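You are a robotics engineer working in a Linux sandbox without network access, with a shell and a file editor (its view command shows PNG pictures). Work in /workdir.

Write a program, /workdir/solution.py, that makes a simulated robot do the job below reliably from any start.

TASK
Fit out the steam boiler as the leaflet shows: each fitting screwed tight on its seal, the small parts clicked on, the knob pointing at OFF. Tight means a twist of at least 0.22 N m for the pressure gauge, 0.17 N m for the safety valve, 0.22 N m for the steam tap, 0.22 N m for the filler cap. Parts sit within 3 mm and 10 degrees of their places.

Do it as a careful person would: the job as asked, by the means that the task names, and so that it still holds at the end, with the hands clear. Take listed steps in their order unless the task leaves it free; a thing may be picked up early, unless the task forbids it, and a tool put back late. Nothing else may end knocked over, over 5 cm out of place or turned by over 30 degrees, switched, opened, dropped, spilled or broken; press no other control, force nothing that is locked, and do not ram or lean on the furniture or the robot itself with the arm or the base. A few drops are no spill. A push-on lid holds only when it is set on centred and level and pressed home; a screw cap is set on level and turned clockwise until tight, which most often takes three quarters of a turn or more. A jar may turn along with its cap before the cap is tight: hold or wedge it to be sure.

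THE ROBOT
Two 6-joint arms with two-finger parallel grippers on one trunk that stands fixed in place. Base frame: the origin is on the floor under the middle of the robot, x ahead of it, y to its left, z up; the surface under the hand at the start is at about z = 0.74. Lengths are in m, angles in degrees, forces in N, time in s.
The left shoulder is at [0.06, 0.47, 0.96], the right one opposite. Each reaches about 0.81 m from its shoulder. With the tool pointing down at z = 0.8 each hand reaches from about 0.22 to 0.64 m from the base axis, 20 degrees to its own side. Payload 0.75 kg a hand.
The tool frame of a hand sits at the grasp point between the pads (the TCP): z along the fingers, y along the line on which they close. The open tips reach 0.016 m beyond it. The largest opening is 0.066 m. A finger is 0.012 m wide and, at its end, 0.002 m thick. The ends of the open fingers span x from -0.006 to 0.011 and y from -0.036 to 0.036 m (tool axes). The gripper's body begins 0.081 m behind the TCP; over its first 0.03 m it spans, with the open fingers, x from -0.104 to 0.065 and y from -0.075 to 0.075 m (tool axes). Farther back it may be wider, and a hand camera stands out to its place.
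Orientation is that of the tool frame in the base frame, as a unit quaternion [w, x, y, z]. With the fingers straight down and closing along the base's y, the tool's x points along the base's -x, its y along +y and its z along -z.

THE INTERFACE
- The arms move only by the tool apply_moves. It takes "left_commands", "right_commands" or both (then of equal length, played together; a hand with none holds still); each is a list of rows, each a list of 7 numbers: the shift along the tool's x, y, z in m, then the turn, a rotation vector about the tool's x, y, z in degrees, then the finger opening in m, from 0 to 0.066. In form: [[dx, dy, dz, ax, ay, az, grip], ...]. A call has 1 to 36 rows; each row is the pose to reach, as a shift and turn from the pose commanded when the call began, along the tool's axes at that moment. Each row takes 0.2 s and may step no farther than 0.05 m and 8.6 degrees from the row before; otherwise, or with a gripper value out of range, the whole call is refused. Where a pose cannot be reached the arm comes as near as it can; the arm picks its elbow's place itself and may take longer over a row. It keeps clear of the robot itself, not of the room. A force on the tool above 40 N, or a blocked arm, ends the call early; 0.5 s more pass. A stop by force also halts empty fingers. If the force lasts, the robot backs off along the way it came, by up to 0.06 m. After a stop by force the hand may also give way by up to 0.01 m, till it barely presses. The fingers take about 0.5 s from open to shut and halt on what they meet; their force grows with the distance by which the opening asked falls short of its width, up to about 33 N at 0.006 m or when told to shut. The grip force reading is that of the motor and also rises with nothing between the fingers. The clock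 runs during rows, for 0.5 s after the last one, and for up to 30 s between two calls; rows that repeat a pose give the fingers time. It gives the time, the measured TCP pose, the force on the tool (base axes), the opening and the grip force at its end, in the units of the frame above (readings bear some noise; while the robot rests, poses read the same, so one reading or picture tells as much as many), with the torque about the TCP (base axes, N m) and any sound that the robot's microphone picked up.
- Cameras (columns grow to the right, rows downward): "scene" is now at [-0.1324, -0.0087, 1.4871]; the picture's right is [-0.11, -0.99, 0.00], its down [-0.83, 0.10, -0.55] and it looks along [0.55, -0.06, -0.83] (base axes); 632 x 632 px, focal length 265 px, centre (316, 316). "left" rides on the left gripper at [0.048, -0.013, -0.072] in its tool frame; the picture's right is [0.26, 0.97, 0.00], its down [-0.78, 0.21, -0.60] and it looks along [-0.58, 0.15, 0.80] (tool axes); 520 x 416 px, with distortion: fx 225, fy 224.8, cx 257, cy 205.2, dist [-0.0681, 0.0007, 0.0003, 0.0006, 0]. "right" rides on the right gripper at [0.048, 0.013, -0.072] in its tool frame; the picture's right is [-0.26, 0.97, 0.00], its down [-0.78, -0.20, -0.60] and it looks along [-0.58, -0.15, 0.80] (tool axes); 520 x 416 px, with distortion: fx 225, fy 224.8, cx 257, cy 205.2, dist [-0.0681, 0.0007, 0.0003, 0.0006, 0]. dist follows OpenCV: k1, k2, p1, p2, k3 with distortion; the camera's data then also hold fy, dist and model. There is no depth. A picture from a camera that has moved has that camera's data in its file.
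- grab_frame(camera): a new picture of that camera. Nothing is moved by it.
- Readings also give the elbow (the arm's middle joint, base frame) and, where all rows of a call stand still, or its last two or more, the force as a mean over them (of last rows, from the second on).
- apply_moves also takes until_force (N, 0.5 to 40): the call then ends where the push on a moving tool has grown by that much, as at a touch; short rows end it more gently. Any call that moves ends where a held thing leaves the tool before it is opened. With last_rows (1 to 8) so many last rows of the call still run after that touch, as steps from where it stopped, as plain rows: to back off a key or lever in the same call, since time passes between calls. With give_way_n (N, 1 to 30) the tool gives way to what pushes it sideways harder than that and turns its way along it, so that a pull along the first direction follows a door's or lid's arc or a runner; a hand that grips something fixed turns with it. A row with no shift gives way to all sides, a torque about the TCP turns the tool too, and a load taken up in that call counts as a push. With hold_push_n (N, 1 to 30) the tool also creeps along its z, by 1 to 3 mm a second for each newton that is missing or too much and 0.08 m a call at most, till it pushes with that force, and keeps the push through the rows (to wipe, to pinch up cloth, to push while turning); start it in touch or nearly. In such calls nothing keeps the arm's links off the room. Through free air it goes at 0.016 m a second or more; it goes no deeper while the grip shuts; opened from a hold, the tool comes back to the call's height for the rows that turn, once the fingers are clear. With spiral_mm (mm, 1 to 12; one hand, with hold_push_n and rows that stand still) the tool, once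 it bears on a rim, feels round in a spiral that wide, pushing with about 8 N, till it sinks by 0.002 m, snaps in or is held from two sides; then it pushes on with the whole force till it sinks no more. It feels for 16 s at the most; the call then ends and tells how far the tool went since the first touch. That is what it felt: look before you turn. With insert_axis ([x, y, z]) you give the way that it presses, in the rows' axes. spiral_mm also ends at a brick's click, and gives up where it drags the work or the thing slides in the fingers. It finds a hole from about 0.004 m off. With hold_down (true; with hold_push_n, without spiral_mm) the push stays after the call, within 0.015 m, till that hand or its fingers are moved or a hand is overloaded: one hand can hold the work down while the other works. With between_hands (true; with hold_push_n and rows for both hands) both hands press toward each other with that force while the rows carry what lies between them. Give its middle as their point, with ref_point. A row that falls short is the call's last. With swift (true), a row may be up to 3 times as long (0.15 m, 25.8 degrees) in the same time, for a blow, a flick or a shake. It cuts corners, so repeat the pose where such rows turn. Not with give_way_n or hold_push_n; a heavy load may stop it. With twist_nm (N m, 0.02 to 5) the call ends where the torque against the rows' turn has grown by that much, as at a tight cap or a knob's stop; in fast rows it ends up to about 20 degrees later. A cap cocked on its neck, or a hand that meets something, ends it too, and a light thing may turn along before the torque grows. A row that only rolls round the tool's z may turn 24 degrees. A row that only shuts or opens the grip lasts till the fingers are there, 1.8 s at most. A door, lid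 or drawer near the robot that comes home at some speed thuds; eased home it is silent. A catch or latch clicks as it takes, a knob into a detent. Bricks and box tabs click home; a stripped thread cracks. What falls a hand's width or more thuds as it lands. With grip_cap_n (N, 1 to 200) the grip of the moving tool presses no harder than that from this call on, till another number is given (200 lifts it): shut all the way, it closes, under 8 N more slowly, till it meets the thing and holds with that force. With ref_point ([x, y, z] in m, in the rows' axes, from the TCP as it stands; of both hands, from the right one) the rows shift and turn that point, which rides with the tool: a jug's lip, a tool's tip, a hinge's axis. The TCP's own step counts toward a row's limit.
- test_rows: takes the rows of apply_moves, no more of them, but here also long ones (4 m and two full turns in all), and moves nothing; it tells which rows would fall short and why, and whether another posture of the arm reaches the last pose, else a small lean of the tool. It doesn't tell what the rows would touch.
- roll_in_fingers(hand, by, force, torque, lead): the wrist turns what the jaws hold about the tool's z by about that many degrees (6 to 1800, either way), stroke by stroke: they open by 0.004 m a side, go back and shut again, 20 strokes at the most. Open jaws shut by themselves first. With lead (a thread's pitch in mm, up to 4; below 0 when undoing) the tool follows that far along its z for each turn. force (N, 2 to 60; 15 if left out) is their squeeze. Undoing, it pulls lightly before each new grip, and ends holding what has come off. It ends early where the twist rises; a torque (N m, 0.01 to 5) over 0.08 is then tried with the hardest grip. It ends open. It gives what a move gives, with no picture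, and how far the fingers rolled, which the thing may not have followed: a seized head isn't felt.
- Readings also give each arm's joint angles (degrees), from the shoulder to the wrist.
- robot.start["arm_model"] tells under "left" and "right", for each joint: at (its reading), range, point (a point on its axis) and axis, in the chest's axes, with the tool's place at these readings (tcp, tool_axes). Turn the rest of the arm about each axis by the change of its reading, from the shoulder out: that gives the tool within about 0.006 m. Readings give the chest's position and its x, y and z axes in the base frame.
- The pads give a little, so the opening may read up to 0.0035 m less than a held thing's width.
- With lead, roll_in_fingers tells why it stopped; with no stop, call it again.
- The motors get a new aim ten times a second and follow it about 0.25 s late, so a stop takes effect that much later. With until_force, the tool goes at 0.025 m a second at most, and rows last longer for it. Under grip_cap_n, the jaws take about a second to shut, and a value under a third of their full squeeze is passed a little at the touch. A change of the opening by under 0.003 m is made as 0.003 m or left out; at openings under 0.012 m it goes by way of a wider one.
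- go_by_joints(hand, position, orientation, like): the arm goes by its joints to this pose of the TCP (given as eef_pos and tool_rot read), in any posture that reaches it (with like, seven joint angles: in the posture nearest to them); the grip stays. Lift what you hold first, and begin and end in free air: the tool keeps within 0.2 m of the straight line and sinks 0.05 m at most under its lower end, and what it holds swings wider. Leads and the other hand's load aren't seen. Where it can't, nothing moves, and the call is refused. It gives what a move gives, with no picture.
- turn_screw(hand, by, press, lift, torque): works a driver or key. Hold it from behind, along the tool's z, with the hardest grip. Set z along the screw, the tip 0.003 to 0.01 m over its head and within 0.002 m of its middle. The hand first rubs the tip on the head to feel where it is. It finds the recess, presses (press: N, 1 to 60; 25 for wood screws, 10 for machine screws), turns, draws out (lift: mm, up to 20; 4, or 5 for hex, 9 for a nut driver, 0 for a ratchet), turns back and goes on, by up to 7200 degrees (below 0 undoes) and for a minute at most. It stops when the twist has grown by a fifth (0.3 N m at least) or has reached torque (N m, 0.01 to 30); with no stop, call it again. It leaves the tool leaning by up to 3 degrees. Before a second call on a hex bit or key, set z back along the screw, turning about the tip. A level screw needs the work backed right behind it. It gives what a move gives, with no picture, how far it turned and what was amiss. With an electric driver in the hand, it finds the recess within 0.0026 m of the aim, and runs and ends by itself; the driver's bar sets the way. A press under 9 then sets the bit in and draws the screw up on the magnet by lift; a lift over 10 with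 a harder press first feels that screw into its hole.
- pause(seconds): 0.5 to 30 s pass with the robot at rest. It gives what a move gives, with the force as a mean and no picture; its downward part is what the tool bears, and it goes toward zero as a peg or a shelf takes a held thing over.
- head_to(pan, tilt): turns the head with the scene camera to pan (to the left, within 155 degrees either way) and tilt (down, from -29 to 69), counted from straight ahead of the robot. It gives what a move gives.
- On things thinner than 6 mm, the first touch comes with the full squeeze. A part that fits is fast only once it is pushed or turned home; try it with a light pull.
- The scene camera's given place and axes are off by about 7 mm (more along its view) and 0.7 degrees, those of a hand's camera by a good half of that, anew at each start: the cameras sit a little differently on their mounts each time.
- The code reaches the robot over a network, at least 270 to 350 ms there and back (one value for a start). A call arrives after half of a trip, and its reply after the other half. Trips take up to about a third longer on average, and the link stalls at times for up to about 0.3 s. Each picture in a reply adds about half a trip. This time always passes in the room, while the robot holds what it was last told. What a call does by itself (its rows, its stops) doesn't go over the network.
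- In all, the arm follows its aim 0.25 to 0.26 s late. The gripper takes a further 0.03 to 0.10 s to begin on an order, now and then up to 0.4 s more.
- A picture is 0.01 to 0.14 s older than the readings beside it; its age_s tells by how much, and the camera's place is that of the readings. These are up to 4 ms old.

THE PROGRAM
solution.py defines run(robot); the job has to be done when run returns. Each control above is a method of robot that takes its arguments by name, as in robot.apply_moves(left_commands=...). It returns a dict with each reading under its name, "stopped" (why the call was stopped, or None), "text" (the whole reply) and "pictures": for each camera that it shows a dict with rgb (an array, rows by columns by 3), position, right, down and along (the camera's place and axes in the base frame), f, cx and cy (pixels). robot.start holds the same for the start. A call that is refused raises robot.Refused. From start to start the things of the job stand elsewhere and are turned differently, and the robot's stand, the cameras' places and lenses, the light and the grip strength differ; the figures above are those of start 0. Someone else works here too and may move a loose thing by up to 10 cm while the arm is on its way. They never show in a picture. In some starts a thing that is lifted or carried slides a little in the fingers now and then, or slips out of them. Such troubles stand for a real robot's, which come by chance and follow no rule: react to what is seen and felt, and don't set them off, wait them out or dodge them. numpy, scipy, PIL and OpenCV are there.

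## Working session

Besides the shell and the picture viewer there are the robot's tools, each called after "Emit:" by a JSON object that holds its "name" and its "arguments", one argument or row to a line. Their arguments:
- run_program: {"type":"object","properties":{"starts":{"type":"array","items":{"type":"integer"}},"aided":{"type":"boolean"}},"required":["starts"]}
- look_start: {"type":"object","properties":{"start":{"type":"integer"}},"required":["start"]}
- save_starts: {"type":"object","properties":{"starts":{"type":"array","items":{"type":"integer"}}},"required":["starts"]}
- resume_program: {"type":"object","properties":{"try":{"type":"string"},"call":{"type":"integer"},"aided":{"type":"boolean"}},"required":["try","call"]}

Start 0 reads:
time: 0.0
left_eef_pos: [0.2602, 0.1291, 1.078]
left_tool_rot: [-0.003, 0.0, 1.0, 0.004]
left_contact_force: [0.2, -0.2, 0.6]
left_ft_torque: [0.06, 0.06, -0.01]
left_gripper_width: 0.0661
left_grasp_force: 0.1
left_joint angles: [59.6, 7.7, 0.0, 76.9, 0.1, 96.0, 59.5]
left_elbow: [0.1101, 0.385, 1.249]
right_eef_pos: [0.2731, -0.0991, 1.0819]
right_tool_rot: [-0.002, 0.0, 1.0, -0.004]
right_contact_force: [0.1, 0.5, 0.9]
right_ft_torque: [-0.05, -0.01, 0.01]
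right_gripper_width: 0.0661
right_grasp_force: 0.2
right_joint angles: [60.1, 14.6, 0.0, 66.5, 0.1, 99.5, 60.1]
right_elbow: [0.1271, -0.3538, 1.235]
chest position: [-0.0001, 0.0002, 0.9599]
chest axes: [[1.0, 0.0004, 0.0], [-0.0004, 1.0, 0.0], [0.0, 0.0, 1.0]]
head pan, tilt: [-6.6, 56.4]
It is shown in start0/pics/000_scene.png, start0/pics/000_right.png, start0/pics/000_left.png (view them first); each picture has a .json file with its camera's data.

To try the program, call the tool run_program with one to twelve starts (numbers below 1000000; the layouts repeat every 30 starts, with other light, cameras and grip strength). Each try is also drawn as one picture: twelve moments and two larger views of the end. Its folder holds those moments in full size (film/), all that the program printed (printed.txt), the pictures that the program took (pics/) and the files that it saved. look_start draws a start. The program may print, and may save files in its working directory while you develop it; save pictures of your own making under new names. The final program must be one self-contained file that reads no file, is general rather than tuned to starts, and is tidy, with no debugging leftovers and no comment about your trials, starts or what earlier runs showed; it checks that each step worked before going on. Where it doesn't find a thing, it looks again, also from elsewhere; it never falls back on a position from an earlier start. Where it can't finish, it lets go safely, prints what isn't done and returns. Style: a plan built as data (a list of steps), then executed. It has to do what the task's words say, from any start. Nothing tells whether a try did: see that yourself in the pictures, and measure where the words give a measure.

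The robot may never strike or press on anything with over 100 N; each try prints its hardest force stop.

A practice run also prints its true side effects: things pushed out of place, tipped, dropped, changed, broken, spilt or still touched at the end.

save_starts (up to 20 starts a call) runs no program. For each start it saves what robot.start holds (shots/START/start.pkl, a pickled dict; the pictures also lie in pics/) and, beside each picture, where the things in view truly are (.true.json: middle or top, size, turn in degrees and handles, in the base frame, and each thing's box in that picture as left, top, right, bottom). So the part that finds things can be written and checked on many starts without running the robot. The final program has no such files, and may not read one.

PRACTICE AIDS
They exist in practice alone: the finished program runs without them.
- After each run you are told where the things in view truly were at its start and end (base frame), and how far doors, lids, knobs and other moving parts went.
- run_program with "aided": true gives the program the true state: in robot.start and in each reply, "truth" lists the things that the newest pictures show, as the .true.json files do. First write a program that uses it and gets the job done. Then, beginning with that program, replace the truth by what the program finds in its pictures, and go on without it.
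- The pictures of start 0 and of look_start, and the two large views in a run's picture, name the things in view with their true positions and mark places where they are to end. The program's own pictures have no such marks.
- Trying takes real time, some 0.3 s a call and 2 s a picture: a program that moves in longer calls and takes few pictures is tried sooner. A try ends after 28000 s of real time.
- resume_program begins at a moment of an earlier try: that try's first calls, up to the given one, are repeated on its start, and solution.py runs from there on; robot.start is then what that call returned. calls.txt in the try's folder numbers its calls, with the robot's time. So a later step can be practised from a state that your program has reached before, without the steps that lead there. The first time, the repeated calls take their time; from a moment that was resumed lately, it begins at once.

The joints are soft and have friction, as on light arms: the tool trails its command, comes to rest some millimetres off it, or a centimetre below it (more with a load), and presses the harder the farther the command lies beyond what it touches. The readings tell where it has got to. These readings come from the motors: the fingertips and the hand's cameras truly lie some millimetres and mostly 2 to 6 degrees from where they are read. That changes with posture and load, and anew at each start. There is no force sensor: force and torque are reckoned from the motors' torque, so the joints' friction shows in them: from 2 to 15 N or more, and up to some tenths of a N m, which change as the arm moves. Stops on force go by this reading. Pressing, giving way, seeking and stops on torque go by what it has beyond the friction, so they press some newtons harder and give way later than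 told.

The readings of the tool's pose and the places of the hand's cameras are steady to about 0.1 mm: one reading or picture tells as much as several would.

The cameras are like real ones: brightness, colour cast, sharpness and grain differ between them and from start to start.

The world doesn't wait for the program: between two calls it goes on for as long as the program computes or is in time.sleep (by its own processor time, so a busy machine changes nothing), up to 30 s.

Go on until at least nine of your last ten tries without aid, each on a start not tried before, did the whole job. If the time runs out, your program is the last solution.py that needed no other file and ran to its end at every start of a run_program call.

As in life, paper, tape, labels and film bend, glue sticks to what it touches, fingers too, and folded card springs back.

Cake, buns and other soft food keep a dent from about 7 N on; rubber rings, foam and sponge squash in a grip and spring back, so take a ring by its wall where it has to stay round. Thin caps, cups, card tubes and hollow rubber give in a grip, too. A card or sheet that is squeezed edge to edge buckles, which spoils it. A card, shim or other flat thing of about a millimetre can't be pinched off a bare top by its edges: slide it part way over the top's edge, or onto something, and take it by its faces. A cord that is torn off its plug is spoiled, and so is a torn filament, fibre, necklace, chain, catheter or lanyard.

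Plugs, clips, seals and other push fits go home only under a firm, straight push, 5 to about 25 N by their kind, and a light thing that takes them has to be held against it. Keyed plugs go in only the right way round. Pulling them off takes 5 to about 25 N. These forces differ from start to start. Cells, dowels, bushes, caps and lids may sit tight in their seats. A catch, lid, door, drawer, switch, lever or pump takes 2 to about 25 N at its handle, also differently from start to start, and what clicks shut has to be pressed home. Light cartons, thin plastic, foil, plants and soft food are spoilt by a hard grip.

```bash
cd /workdir; ls -laR . | head -50; cat start0/pics/*.json; nproc; free -g; python3 -c "import cv2, scipy, numpy; print(cv2.__version__, scipy.__version__, numpy.__version__)"; pip list 2>/dev/null
```

```text
.:
total 16
drwxr-xr-x  4 agent agent 4096 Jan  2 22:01 .
drwxr-xr-x 22 root  root  4096 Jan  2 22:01 ..
drwxr-xr-x  2 agent agent 4096 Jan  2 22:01 pics
drwxr-xr-x  3 agent agent 4096 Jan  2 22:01 start0

./pics:
total 8
drwxr-xr-x 2 agent agent 4096 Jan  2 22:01 .
drwxr-xr-x 4 agent agent 4096 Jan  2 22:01 ..

./start0:
total 12
drwxr-xr-x 3 agent agent 4096 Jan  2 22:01 .
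drwxr-xr-x 4 agent agent 4096 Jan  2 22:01 ..
drwxr-xr-x 2 agent agent 4096 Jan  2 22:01 pics

./start0/pics:
total 1212
drwxr-xr-x 2 agent agent   4096 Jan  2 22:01 .
drwxr-xr-x 3 agent agent   4096 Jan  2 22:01 ..
-rw-r--r-- 1 agent agent    273 Jan  1  1970 000_left.json
-rw-r--r-- 1 agent agent 290227 Jan  1  1970 000_left.png
-rw-r--r-- 1 agent agent    277 Jan  1  1970 000_right.json
-rw-r--r-- 1 agent agent 295232 Jan  1  1970 000_right.png
-rw-r--r-- 1 agent agent    201 Jan  1  1970 000_scene.json
-rw-r--r-- 1 agent agent 630429 Jan  1  1970 000_scene.png
{"position": [0.2127, 0.1151, 1.15], "right": [-0.2572, 0.9663, 0.0085], "down": [0.7779, 0.2019, 0.595], "along": [0.5733, 0.1596, -0.8037], "f": 225.0, "cx": 257.0, "cy": 205.2, "fy": 224.8, "dist": [-0.0681, 0.0007, 0.0003, 0.0006, 0], "model": "radial", "age_s": 0.026}{"position": [0.2262, -0.0861, 1.1541], "right": [0.254, 0.9671, -0.011], "down": [0.7785, -0.1977, 0.5956], "along": [0.5738, -0.1598, -0.8032], "f": 225.0, "cx": 257.0, "cy": 205.2, "fy": 224.8, "dist": [-0.0681, 0.0007, 0.0003, 0.0006, 0], "model": "radial", "age_s": 0.052}{"position": [-0.1324, -0.0087, 1.4871], "right": [-0.1144, -0.9934, 0.0], "down": [-0.8274, 0.0953, -0.5534], "along": [0.5498, -0.0633, -0.8329], "f": 265.0, "cx": 316.0, "cy": 316.0, "age_s": 0.046}2
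               total        used        free      shared  buff/cache   available
Mem:               3           0           3           0           0           3
Swap:              0           0           0
4.12.0 1.16.1 2.3.5
```

View /workdir/start0/pics/000_scene.png

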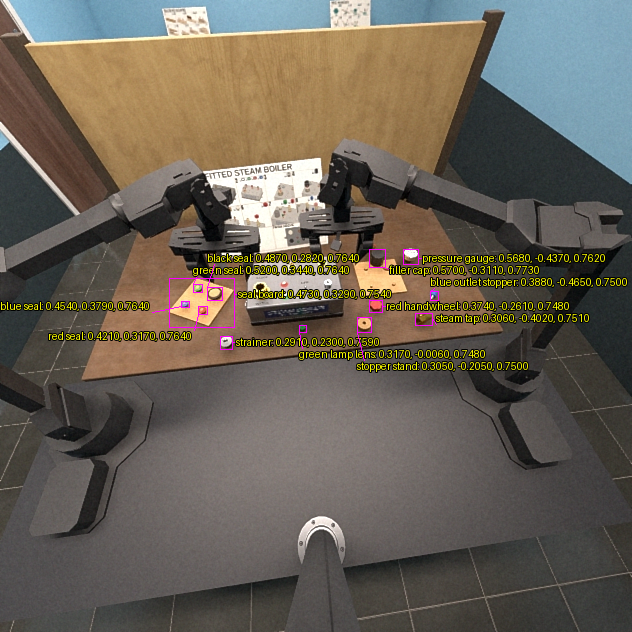

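View /workdir/start0/pics/000_right.png

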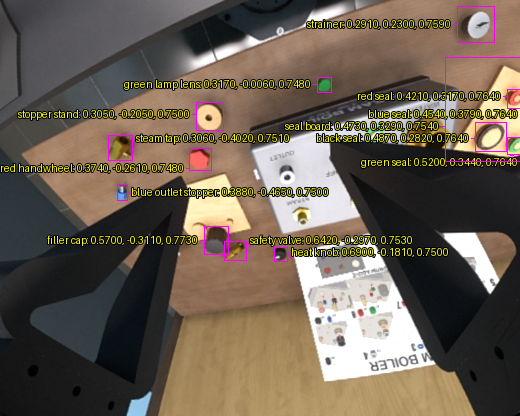

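View /workdir/start0/pics/000_left.png

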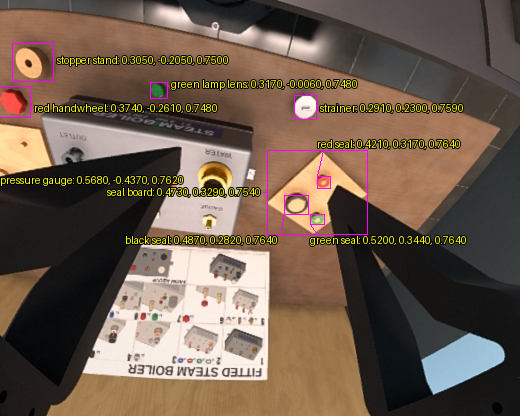

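Emit:
{"name": "save_starts", "arguments": {
  "starts": [0,1,2,3,4,5,6,7,8,9,10,11,12,13,14,15,16,17,18,19]
}}

```text
shots/0: start.pkl, pics/000_scene.true.json, pics/000_right.true.json, pics/000_left.true.json
shots/1: start.pkl, pics/000_scene.true.json, pics/000_right.true.json, pics/000_left.true.json
shots/2: start.pkl, pics/000_scene.true.json, pics/000_right.true.json, pics/000_left.true.json
shots/3: start.pkl, pics/000_scene.true.json, pics/000_right.true.json, pics/000_left.true.json
shots/4: start.pkl, pics/000_scene.true.json, pics/000_right.true.json, pics/000_left.true.json
shots/5: start.pkl, pics/000_scene.true.json, pics/000_right.true.json, pics/000_left.true.json
shots/6: start.pkl, pics/000_scene.true.json, pics/000_right.true.json, pics/000_left.true.json
shots/7: start.pkl, pics/000_scene.true.json, pics/000_right.true.json, pics/000_left.true.json
shots/8: start.pkl, pics/000_scene.true.json, pics/000_right.true.json, pics/000_left.true.json
shots/9: start.pkl, pics/000_scene.true.json, pics/000_right.true.json, pics/000_left.true.json
shots/10: start.pkl, pics/000_scene.true.json, pics/000_right.true.json, pics/000_left.true.json
shots/11: start.pkl, pics/000_scene.true.json, pics/000_right.true.json, pics/000_left.true.json
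shots/12: start.pkl, pics/000_scene.true.json, pics/000_right.true.json, pics/000_left.true.json
shots/13: start.pkl, pics/000_scene.true.json, pics/000_right.true.json, pics/000_left.true.json
shots/14: start.pkl, pics/000_scene.true.json, pics/000_right.true.json, pics/000_left.true.json
shots/15: start.pkl, pics/000_scene.true.json, pics/000_right.true.json, pics/000_left.true.json
shots/16: start.pkl, pics/000_scene.true.json, pics/000_right.true.json, pics/000_left.true.json
shots/17: start.pkl, pics/000_scene.true.json, pics/000_right.true.json, pics/000_left.true.json
shots/18: start.pkl, pics/000_scene.true.json, pics/000_right.true.json, pics/000_left.true.json
shots/19: start.pkl, pics/000_scene.true.json, pics/000_right.true.json, pics/000_left.true.json
```

Emit:
{"name": "look_start", "arguments": {
  "start": 1
}}

```text
time: 0.0
left_eef_pos: [0.3074, 0.1768, 1.0825]
left_tool_rot: [-0.004, 0.0, 1.0, 0.005]
left_contact_force: [-0.2, -0.2, -0.4]
left_ft_torque: [-0.05, -0.05, -0.02]
left_gripper_width: 0.066
left_grasp_force: 0.0
left_joint angles: [49.8, 5.4, 0.0, 78.9, 0.0, 96.4, 49.8]
left_elbow: [0.116, 0.4029, 1.2528]
right_eef_pos: [0.2774, -0.0837, 1.088]
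right_tool_rot: [-0.003, 0.0, 1.0, -0.005]
right_contact_force: [0.1, -0.1, 1.6]
right_ft_torque: [-0.06, 0.06, 0.03]
right_gripper_width: 0.066
right_grasp_force: 0.0
right_joint angles: [60.6, 18.6, 0.0, 59.4, 0.0, 102.7, 60.6]
right_elbow: [0.1351, -0.3371, 1.2249]
chest position: [0.0, -0.0, 0.9599]
chest axes: [[1.0, 0.0004, 0.0], [-0.0004, 1.0, 0.0], [0.0, 0.0, 1.0]]
head pan, tilt: [6.8, 53.1]
pictures: runs/002_start1/pics/000_scene.png, runs/002_start1/pics/000_right.png, runs/002_start1/pics/000_left.png
```

```bash
cd /workdir; cat shots/0/pics/000_scene.true.json; echo; cat shots/0/pics/000_left.true.json; echo; python3 -c "
import pickle
d=pickle.load(open('shots/0/start.pkl','rb'))
for k,v in d.items():
    if k!='pictures': print(k, repr(v))
for k,v in d['pictures'].items():
    print(k, {a:(b if a!='rgb' else b.shape) for a,b in v.items()})
"
```

```text
{"time_s": 0.0, "things": [{"name": "blue seal", "centre": [0.454, 0.379, 0.764], "size": [0.024, 0.024, 0.004], "yaw": -118.0, "tilt": 0, "foot_top_z": [0.762, 0.766], "box": [181, 301, 189, 307]}, {"name": "red seal", "centre": [0.421, 0.317, 0.764], "size": [0.027, 0.027, 0.004], "yaw": -118.0, "tilt": 0, "foot_top_z": [0.762, 0.766], "box": [198, 306, 207, 314]}, {"name": "green seal", "centre": [0.52, 0.344, 0.764], "size": [0.03, 0.03, 0.004], "yaw": -118.0, "tilt": 0, "foot_top_z": [0.762, 0.766], "box": [193, 284, 202, 292]}, {"name": "black seal", "centre": [0.487, 0.282, 0.764], "size": [0.052, 0.052, 0.004], "yaw": -118.0, "tilt": 0, "foot_top_z": [0.762, 0.766], "box": [207, 287, 222, 300]}, {"name": "strainer", "centre": [0.291, 0.23, 0.759], "size": [0.036, 0.036, 0.038], "yaw": 105.0, "tilt": 0, "foot_top_z": [0.74, 0.778], "box": [220, 336, 232, 349]}, {"name": "pressure gauge", "centre":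 [0.568, -0.437, 0.762], "size": [0.05, 0.05, 0.045], "yaw": 49.0, "tilt": 0, "foot_top_z": [0.74, 0.785], "box": [403, 249, 418, 264]}, {"name": "safety valve", "centre": [0.642, -0.297, 0.753], "size": [0.025, 0.028, 0.066], "yaw": 118.0, "tilt": 89, "foot_top_z": [0.74, 0.765]}, {"name": "steam tap", "centre": [0.306, -0.402, 0.751], "size": [0.04, 0.032, 0.057], "yaw": 27.0, "tilt": 95, "foot_top_z": [0.726, 0.777], "box": [415, 313, 432, 325]}, {"name": "filler cap", "centre": [0.57, -0.311, 0.773], "size": [0.05, 0.05, 0.046], "yaw": 96.0, "tilt": 0, "foot_top_z": [0.75, 0.796], "box": [369, 249, 385, 267]}, {"name": "red handwheel", "centre": [0.374, -0.261, 0.748], "size": [0.039, 0.039, 0.016], "yaw": -95.0, "tilt": 0, "foot_top_z": [0.74, 0.756], "box": [369, 300, 382, 312]}, {"name": "green lamp lens", "centre": [0.317, -0.006, 0.748], "size": [0.02, 0.02, 0.017], "yaw": -40.0, "tilt": 0, "foot_top_z": [0.74, 0.757], "box": [299, 325, 306, 332]}, {"name": "heat knob", "centre": [0.69, -0.181, 0.75], "size": [0.033, 0.033, 0.02], "yaw": -176.0, "tilt": 0, "foot_top_z": [0.74, 0.76]}, {"name": "blue outlet stopper", "centre": [0.388, -0.465, 0.75], "size": [0.02, 0.02, 0.036], "yaw": -123.0, "tilt": 91, "foot_top_z": [0.738, 0.762], "box": [430, 291, 438, 300]}, {"name": "stopper stand", "centre": [0.305, -0.205, 0.75], "size": [0.044, 0.044, 0.02], "yaw": -90.0, "tilt": 0, "foot_top_z": [0.74, 0.76], "box": [357, 317, 371, 332]}, {"name": "seal board", "centre": [0.473, 0.329, 0.754], "size": [0.16, 0.16, 0.028], "yaw": -118.0, "tilt": 0, "foot_top_z": [0.74, 0.768], "box": [169, 278, 234, 327]}]}
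{"time_s": 0.0, "things": [{"name": "blue seal", "centre": [0.454, 0.379, 0.764], "size": [0.024, 0.024, 0.004], "yaw": -118.0, "tilt": 0, "foot_top_z": [0.762, 0.766]}, {"name": "red seal", "centre": [0.421, 0.317, 0.764], "size": [0.027, 0.027, 0.004], "yaw": -118.0, "tilt": 0, "foot_top_z": [0.762, 0.766], "box": [317, 176, 330, 188]}, {"name": "green seal", "centre": [0.52, 0.344, 0.764], "size": [0.03, 0.03, 0.004], "yaw": -118.0, "tilt": 0, "foot_top_z": [0.762, 0.766], "box": [310, 214, 324, 224]}, {"name": "black seal", "centre": [0.487, 0.282, 0.764], "size": [0.052, 0.052, 0.004], "yaw": -118.0, "tilt": 0, "foot_top_z": [0.762, 0.766], "box": [284, 195, 308, 214]}, {"name": "strainer", "centre": [0.291, 0.23, 0.759], "size": [0.036, 0.036, 0.038], "yaw": 105.0, "tilt": 0, "foot_top_z": [0.74, 0.778], "box": [294, 95, 316, 119]}, {"name": "pressure gauge", "centre": [0.568, -0.437, 0.762], "size": [0.05, 0.05, 0.045], "yaw": 49.0, "tilt": 0, "foot_top_z": [0.74, 0.785], "box": [-44, 174, -20, 182]}, {"name": "safety valve", "centre": [0.642, -0.297, 0.753], "size": [0.025, 0.028, 0.066], "yaw": 118.0, "tilt": 89, "foot_top_z": [0.74, 0.765]}, {"name": "steam tap", "centre": [0.306, -0.402, 0.751], "size": [0.04, 0.032, 0.057], "yaw": 27.0, "tilt": 95, "foot_top_z": [0.726, 0.777]}, {"name": "filler cap", "centre": [0.57, -0.311, 0.773], "size": [0.05, 0.05, 0.046], "yaw": 96.0, "tilt": 0, "foot_top_z": [0.75, 0.796]}, {"name": "red handwheel", "centre": [0.374, -0.261, 0.748], "size": [0.039, 0.039, 0.016], "yaw": -95.0, "tilt": 0, "foot_top_z": [0.74, 0.756], "box": [-2, 86, 30, 117]}, {"name": "green lamp lens", "centre": [0.317, -0.006, 0.748], "size": [0.02, 0.02, 0.017], "yaw": -40.0, "tilt": 0, "foot_top_z": [0.74, 0.757], "box": [150, 82, 167, 98]}, {"name":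 "heat knob", "centre": [0.69, -0.181, 0.75], "size": [0.033, 0.033, 0.02], "yaw": -176.0, "tilt": 0, "foot_top_z": [0.74, 0.76]}, {"name": "blue outlet stopper", "centre": [0.388, -0.465, 0.75], "size": [0.02, 0.02, 0.036], "yaw": -123.0, "tilt": 91, "foot_top_z": [0.738, 0.762]}, {"name": "stopper stand", "centre": [0.305, -0.205, 0.75], "size": [0.044, 0.044, 0.02], "yaw": -90.0, "tilt": 0, "foot_top_z": [0.74, 0.76], "box": [12, 43, 53, 81]}, {"name": "seal board", "centre": [0.473, 0.329, 0.754], "size": [0.16, 0.16, 0.028], "yaw": -118.0, "tilt": 0, "foot_top_z": [0.74, 0.768], "box": [267, 150, 367, 234]}]}
stopped None
text 'time: 0.0\nleft_eef_pos: [0.2602, 0.1291, 1.078]\nleft_tool_rot: [-0.003, 0.0, 1.0, 0.004]\nleft_contact_force: [0.2, -0.2, 0.6]\nleft_ft_torque: [0.06, 0.06, -0.01]\nleft_gripper_width: 0.0661\nleft_grasp_force: 0.1\nleft_joint angles: [59.6, 7.7, 0.0, 76.9, 0.1, 96.0, 59.5]\nleft_elbow: [0.1101, 0.385, 1.249]\nright_eef_pos: [0.2731, -0.0991, 1.0819]\nright_tool_rot: [-0.002, 0.0, 1.0, -0.004]\nright_contact_force: [0.1, 0.5, 0.9]\nright_ft_torque: [-0.05, -0.01, 0.01]\nright_gripper_width: 0.0661\nright_grasp_force: 0.2\nright_joint angles: [60.1, 14.6, 0.0, 66.5, 0.1, 99.5, 60.1]\nright_elbow: [0.1271, -0.3538, 1.235]\nchest position: [-0.0001, 0.0002, 0.9599]\nchest axes: [[1.0, 0.0004, 0.0], [-0.0004, 1.0, 0.0], [0.0, 0.0, 1.0]]\nhead pan, tilt: [-6.6, 56.4]'
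time 0.0
left_eef_pos [0.2602, 0.1291, 1.078]
left_tool_rot [-0.003, 0.0, 1.0, 0.004]
left_contact_force [0.2, -0.2, 0.6]
left_ft_torque [0.06, 0.06, -0.01]
left_gripper_width 0.0661
left_grasp_force 0.1
left_joint angles [59.6, 7.7, 0.0, 76.9, 0.1, 96.0, 59.5]
left_elbow [0.1101, 0.385, 1.249]
right_eef_pos [0.2731, -0.0991, 1.0819]
right_tool_rot [-0.002, 0.0, 1.0, -0.004]
right_contact_force [0.1, 0.5, 0.9]
right_ft_torque [-0.05, -0.01, 0.01]
right_gripper_width 0.0661
right_grasp_force 0.2
right_joint angles [60.1, 14.6, 0.0, 66.5, 0.1, 99.5, 60.1]
right_elbow [0.1271, -0.3538, 1.235]
chest position [-0.0001, 0.0002, 0.9599]
chest axes [[1.0, 0.0004, 0.0], [-0.0004, 1.0, 0.0], [0.0, 0.0, 1.0]]
head pan, tilt [-6.6, 56.4]
arm_model {'left': {'at': [59.55, 7.67, 0.0, 76.9, 0.08, 96.04, 59.48], 'range': [[-175.0, 175.0], [-104.0, 70.0], [0.0, 0.0], [2.0, 178.0], [-175.0, 175.0], [-105.0, 126.0], [-175.0, 175.0]], 'point': [[0.06, 0.47, -0.0481], [0.06, 0.47, 0.0], [0.06, 0.47, 0.0], [0.1102, 0.3846, 0.2894], [0.2111, 0.213, 0.3083], [0.2615, 0.1271, 0.3178], [0.2608, 0.128, 0.213]], 'axis': [[0.0, 0.0, -1.0], [0.8621, 0.5067, 0.0], [0.0, 0.0, 0.0], [0.8621, 0.5067, 0.0], [-0.5045, 0.8582, -0.0947], [0.8622, 0.5066, -0.0014], [0.0066, -0.0085, 0.9999]], 'slides': [False, False, False, False, False, False, False], 'tcp': [0.2603, 0.1288, 0.118], 'tool_axes': [[-1.0, 0.0007, 0.0058], [0.0007, 1.0, 0.0085], [-0.0058, 0.0085, -0.9999]]}, 'right': {'at': [60.11, 14.61, 0.0, 66.52, 0.07, 99.5, 60.06], 'range': [[-175.0, 175.0], [-104.0, 70.0], [0.0, 0.0], [2.0, 178.0], [-175.0, 175.0], [-105.0, 126.0], [-175.0, 175.0]], 'point': [[0.06, -0.47, -0.048], [0.06, -0.47, 0.0], [0.06, -0.47, 0.0], [0.1264, -0.3544, 0.2753], [0.2249, -0.1831, 0.3061], [0.2742, -0.0974, 0.3215], [0.2735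, -0.0984, 0.2168]], 'axis': [[0.0, 0.0, 1.0], [-0.867, 0.4984, 0.0], [0.0, 0.0, 0.0], [-0.867, 0.4984, 0.0], [0.4924, 0.8566, 0.1541], [-0.8671, 0.4982, 0.0013], [-0.0066, -0.009, -0.9999]], 'slides': [False, False, False, False, False, False, False], 'tcp': [0.2729, -0.0992, 0.1218], 'tool_axes': [[-1.0, -0.0002, 0.0058], [-0.0003, 1.0, -0.009], [-0.0058, -0.009, -0.9999]]}}
scene {'position': array([-0.1324, -0.0087,  1.4871]), 'right': array([-0.1144, -0.9934,  0.    ]), 'down': array([-0.8274,  0.0953, -0.5534]), 'along': array([ 0.5498, -0.0633, -0.8329]), 'f': 265.0, 'cx': 316.0, 'cy': 316.0, 'age_s': 0.046, 'rgb': (632, 632, 3)}
right {'position': array([ 0.2262, -0.0861,  1.1541]), 'right': array([ 0.254 ,  0.9671, -0.011 ]), 'down': array([ 0.7785, -0.1977,  0.5956]), 'along': array([ 0.5738, -0.1598, -0.8032]), 'f': 225.0, 'cx': 257.0, 'cy': 205.2, 'fy': 224.8, 'dist': array([-0.0681,  0.0007,  0.0003,  0.0006,  0.    ]), 'model': 'radial', 'age_s': 0.052, 'rgb': (416, 520, 3)}
left {'position': array([0.2127, 0.1151, 1.15  ]), 'right': array([-0.2572,  0.9663,  0.0085]), 'down': array([0.7779, 0.2019, 0.595 ]), 'along': array([ 0.5733,  0.1596, -0.8037]), 'f': 225.0, 'cx': 257.0, 'cy': 205.2, 'fy': 224.8, 'dist': array([-0.0681,  0.0007,  0.0003,  0.0006,  0.    ]), 'model': 'radial', 'age_s': 0.026, 'rgb': (416, 520, 3)}
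```

View /workdir/runs/002_start1/pics/000_scene.png

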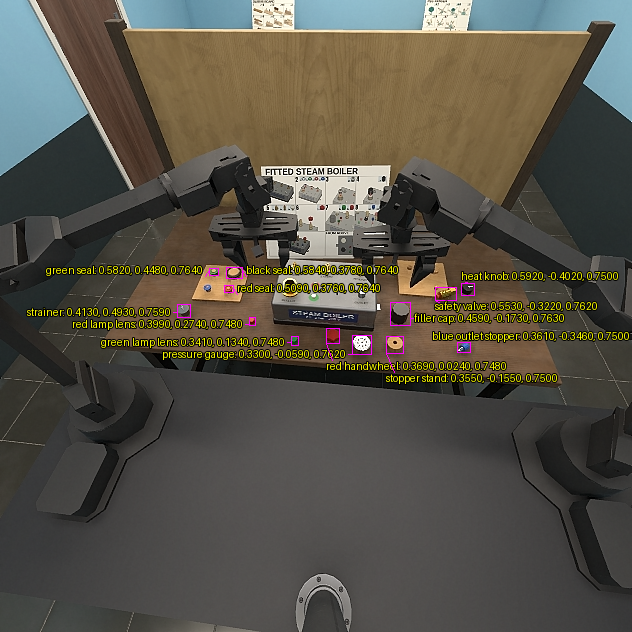

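Emit:
{"name": "save_starts", "arguments": {
  "starts": [20,21,22,23,24,25,26,27,28,29,30,31]
}}

```text
shots/20: start.pkl, pics/000_scene.true.json, pics/000_right.true.json, pics/000_left.true.json
shots/21: start.pkl, pics/000_scene.true.json, pics/000_right.true.json, pics/000_left.true.json
shots/22: start.pkl, pics/000_scene.true.json, pics/000_right.true.json, pics/000_left.true.json
shots/23: start.pkl, pics/000_scene.true.json, pics/000_right.true.json, pics/000_left.true.json
shots/24: start.pkl, pics/000_scene.true.json, pics/000_right.true.json, pics/000_left.true.json
shots/25: start.pkl, pics/000_scene.true.json, pics/000_right.true.json, pics/000_left.true.json
shots/26: start.pkl, pics/000_scene.true.json, pics/000_right.true.json, pics/000_left.true.json
shots/27: start.pkl, pics/000_scene.true.json, pics/000_right.true.json, pics/000_left.true.json
shots/28: start.pkl, pics/000_scene.true.json, pics/000_right.true.json, pics/000_left.true.json
shots/29: start.pkl, pics/000_scene.true.json, pics/000_right.true.json, pics/000_left.true.json
shots/30: start.pkl, pics/000_scene.true.json, pics/000_right.true.json, pics/000_left.true.json
shots/31: start.pkl, pics/000_scene.true.json, pics/000_right.true.json, pics/000_left.true.json
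```

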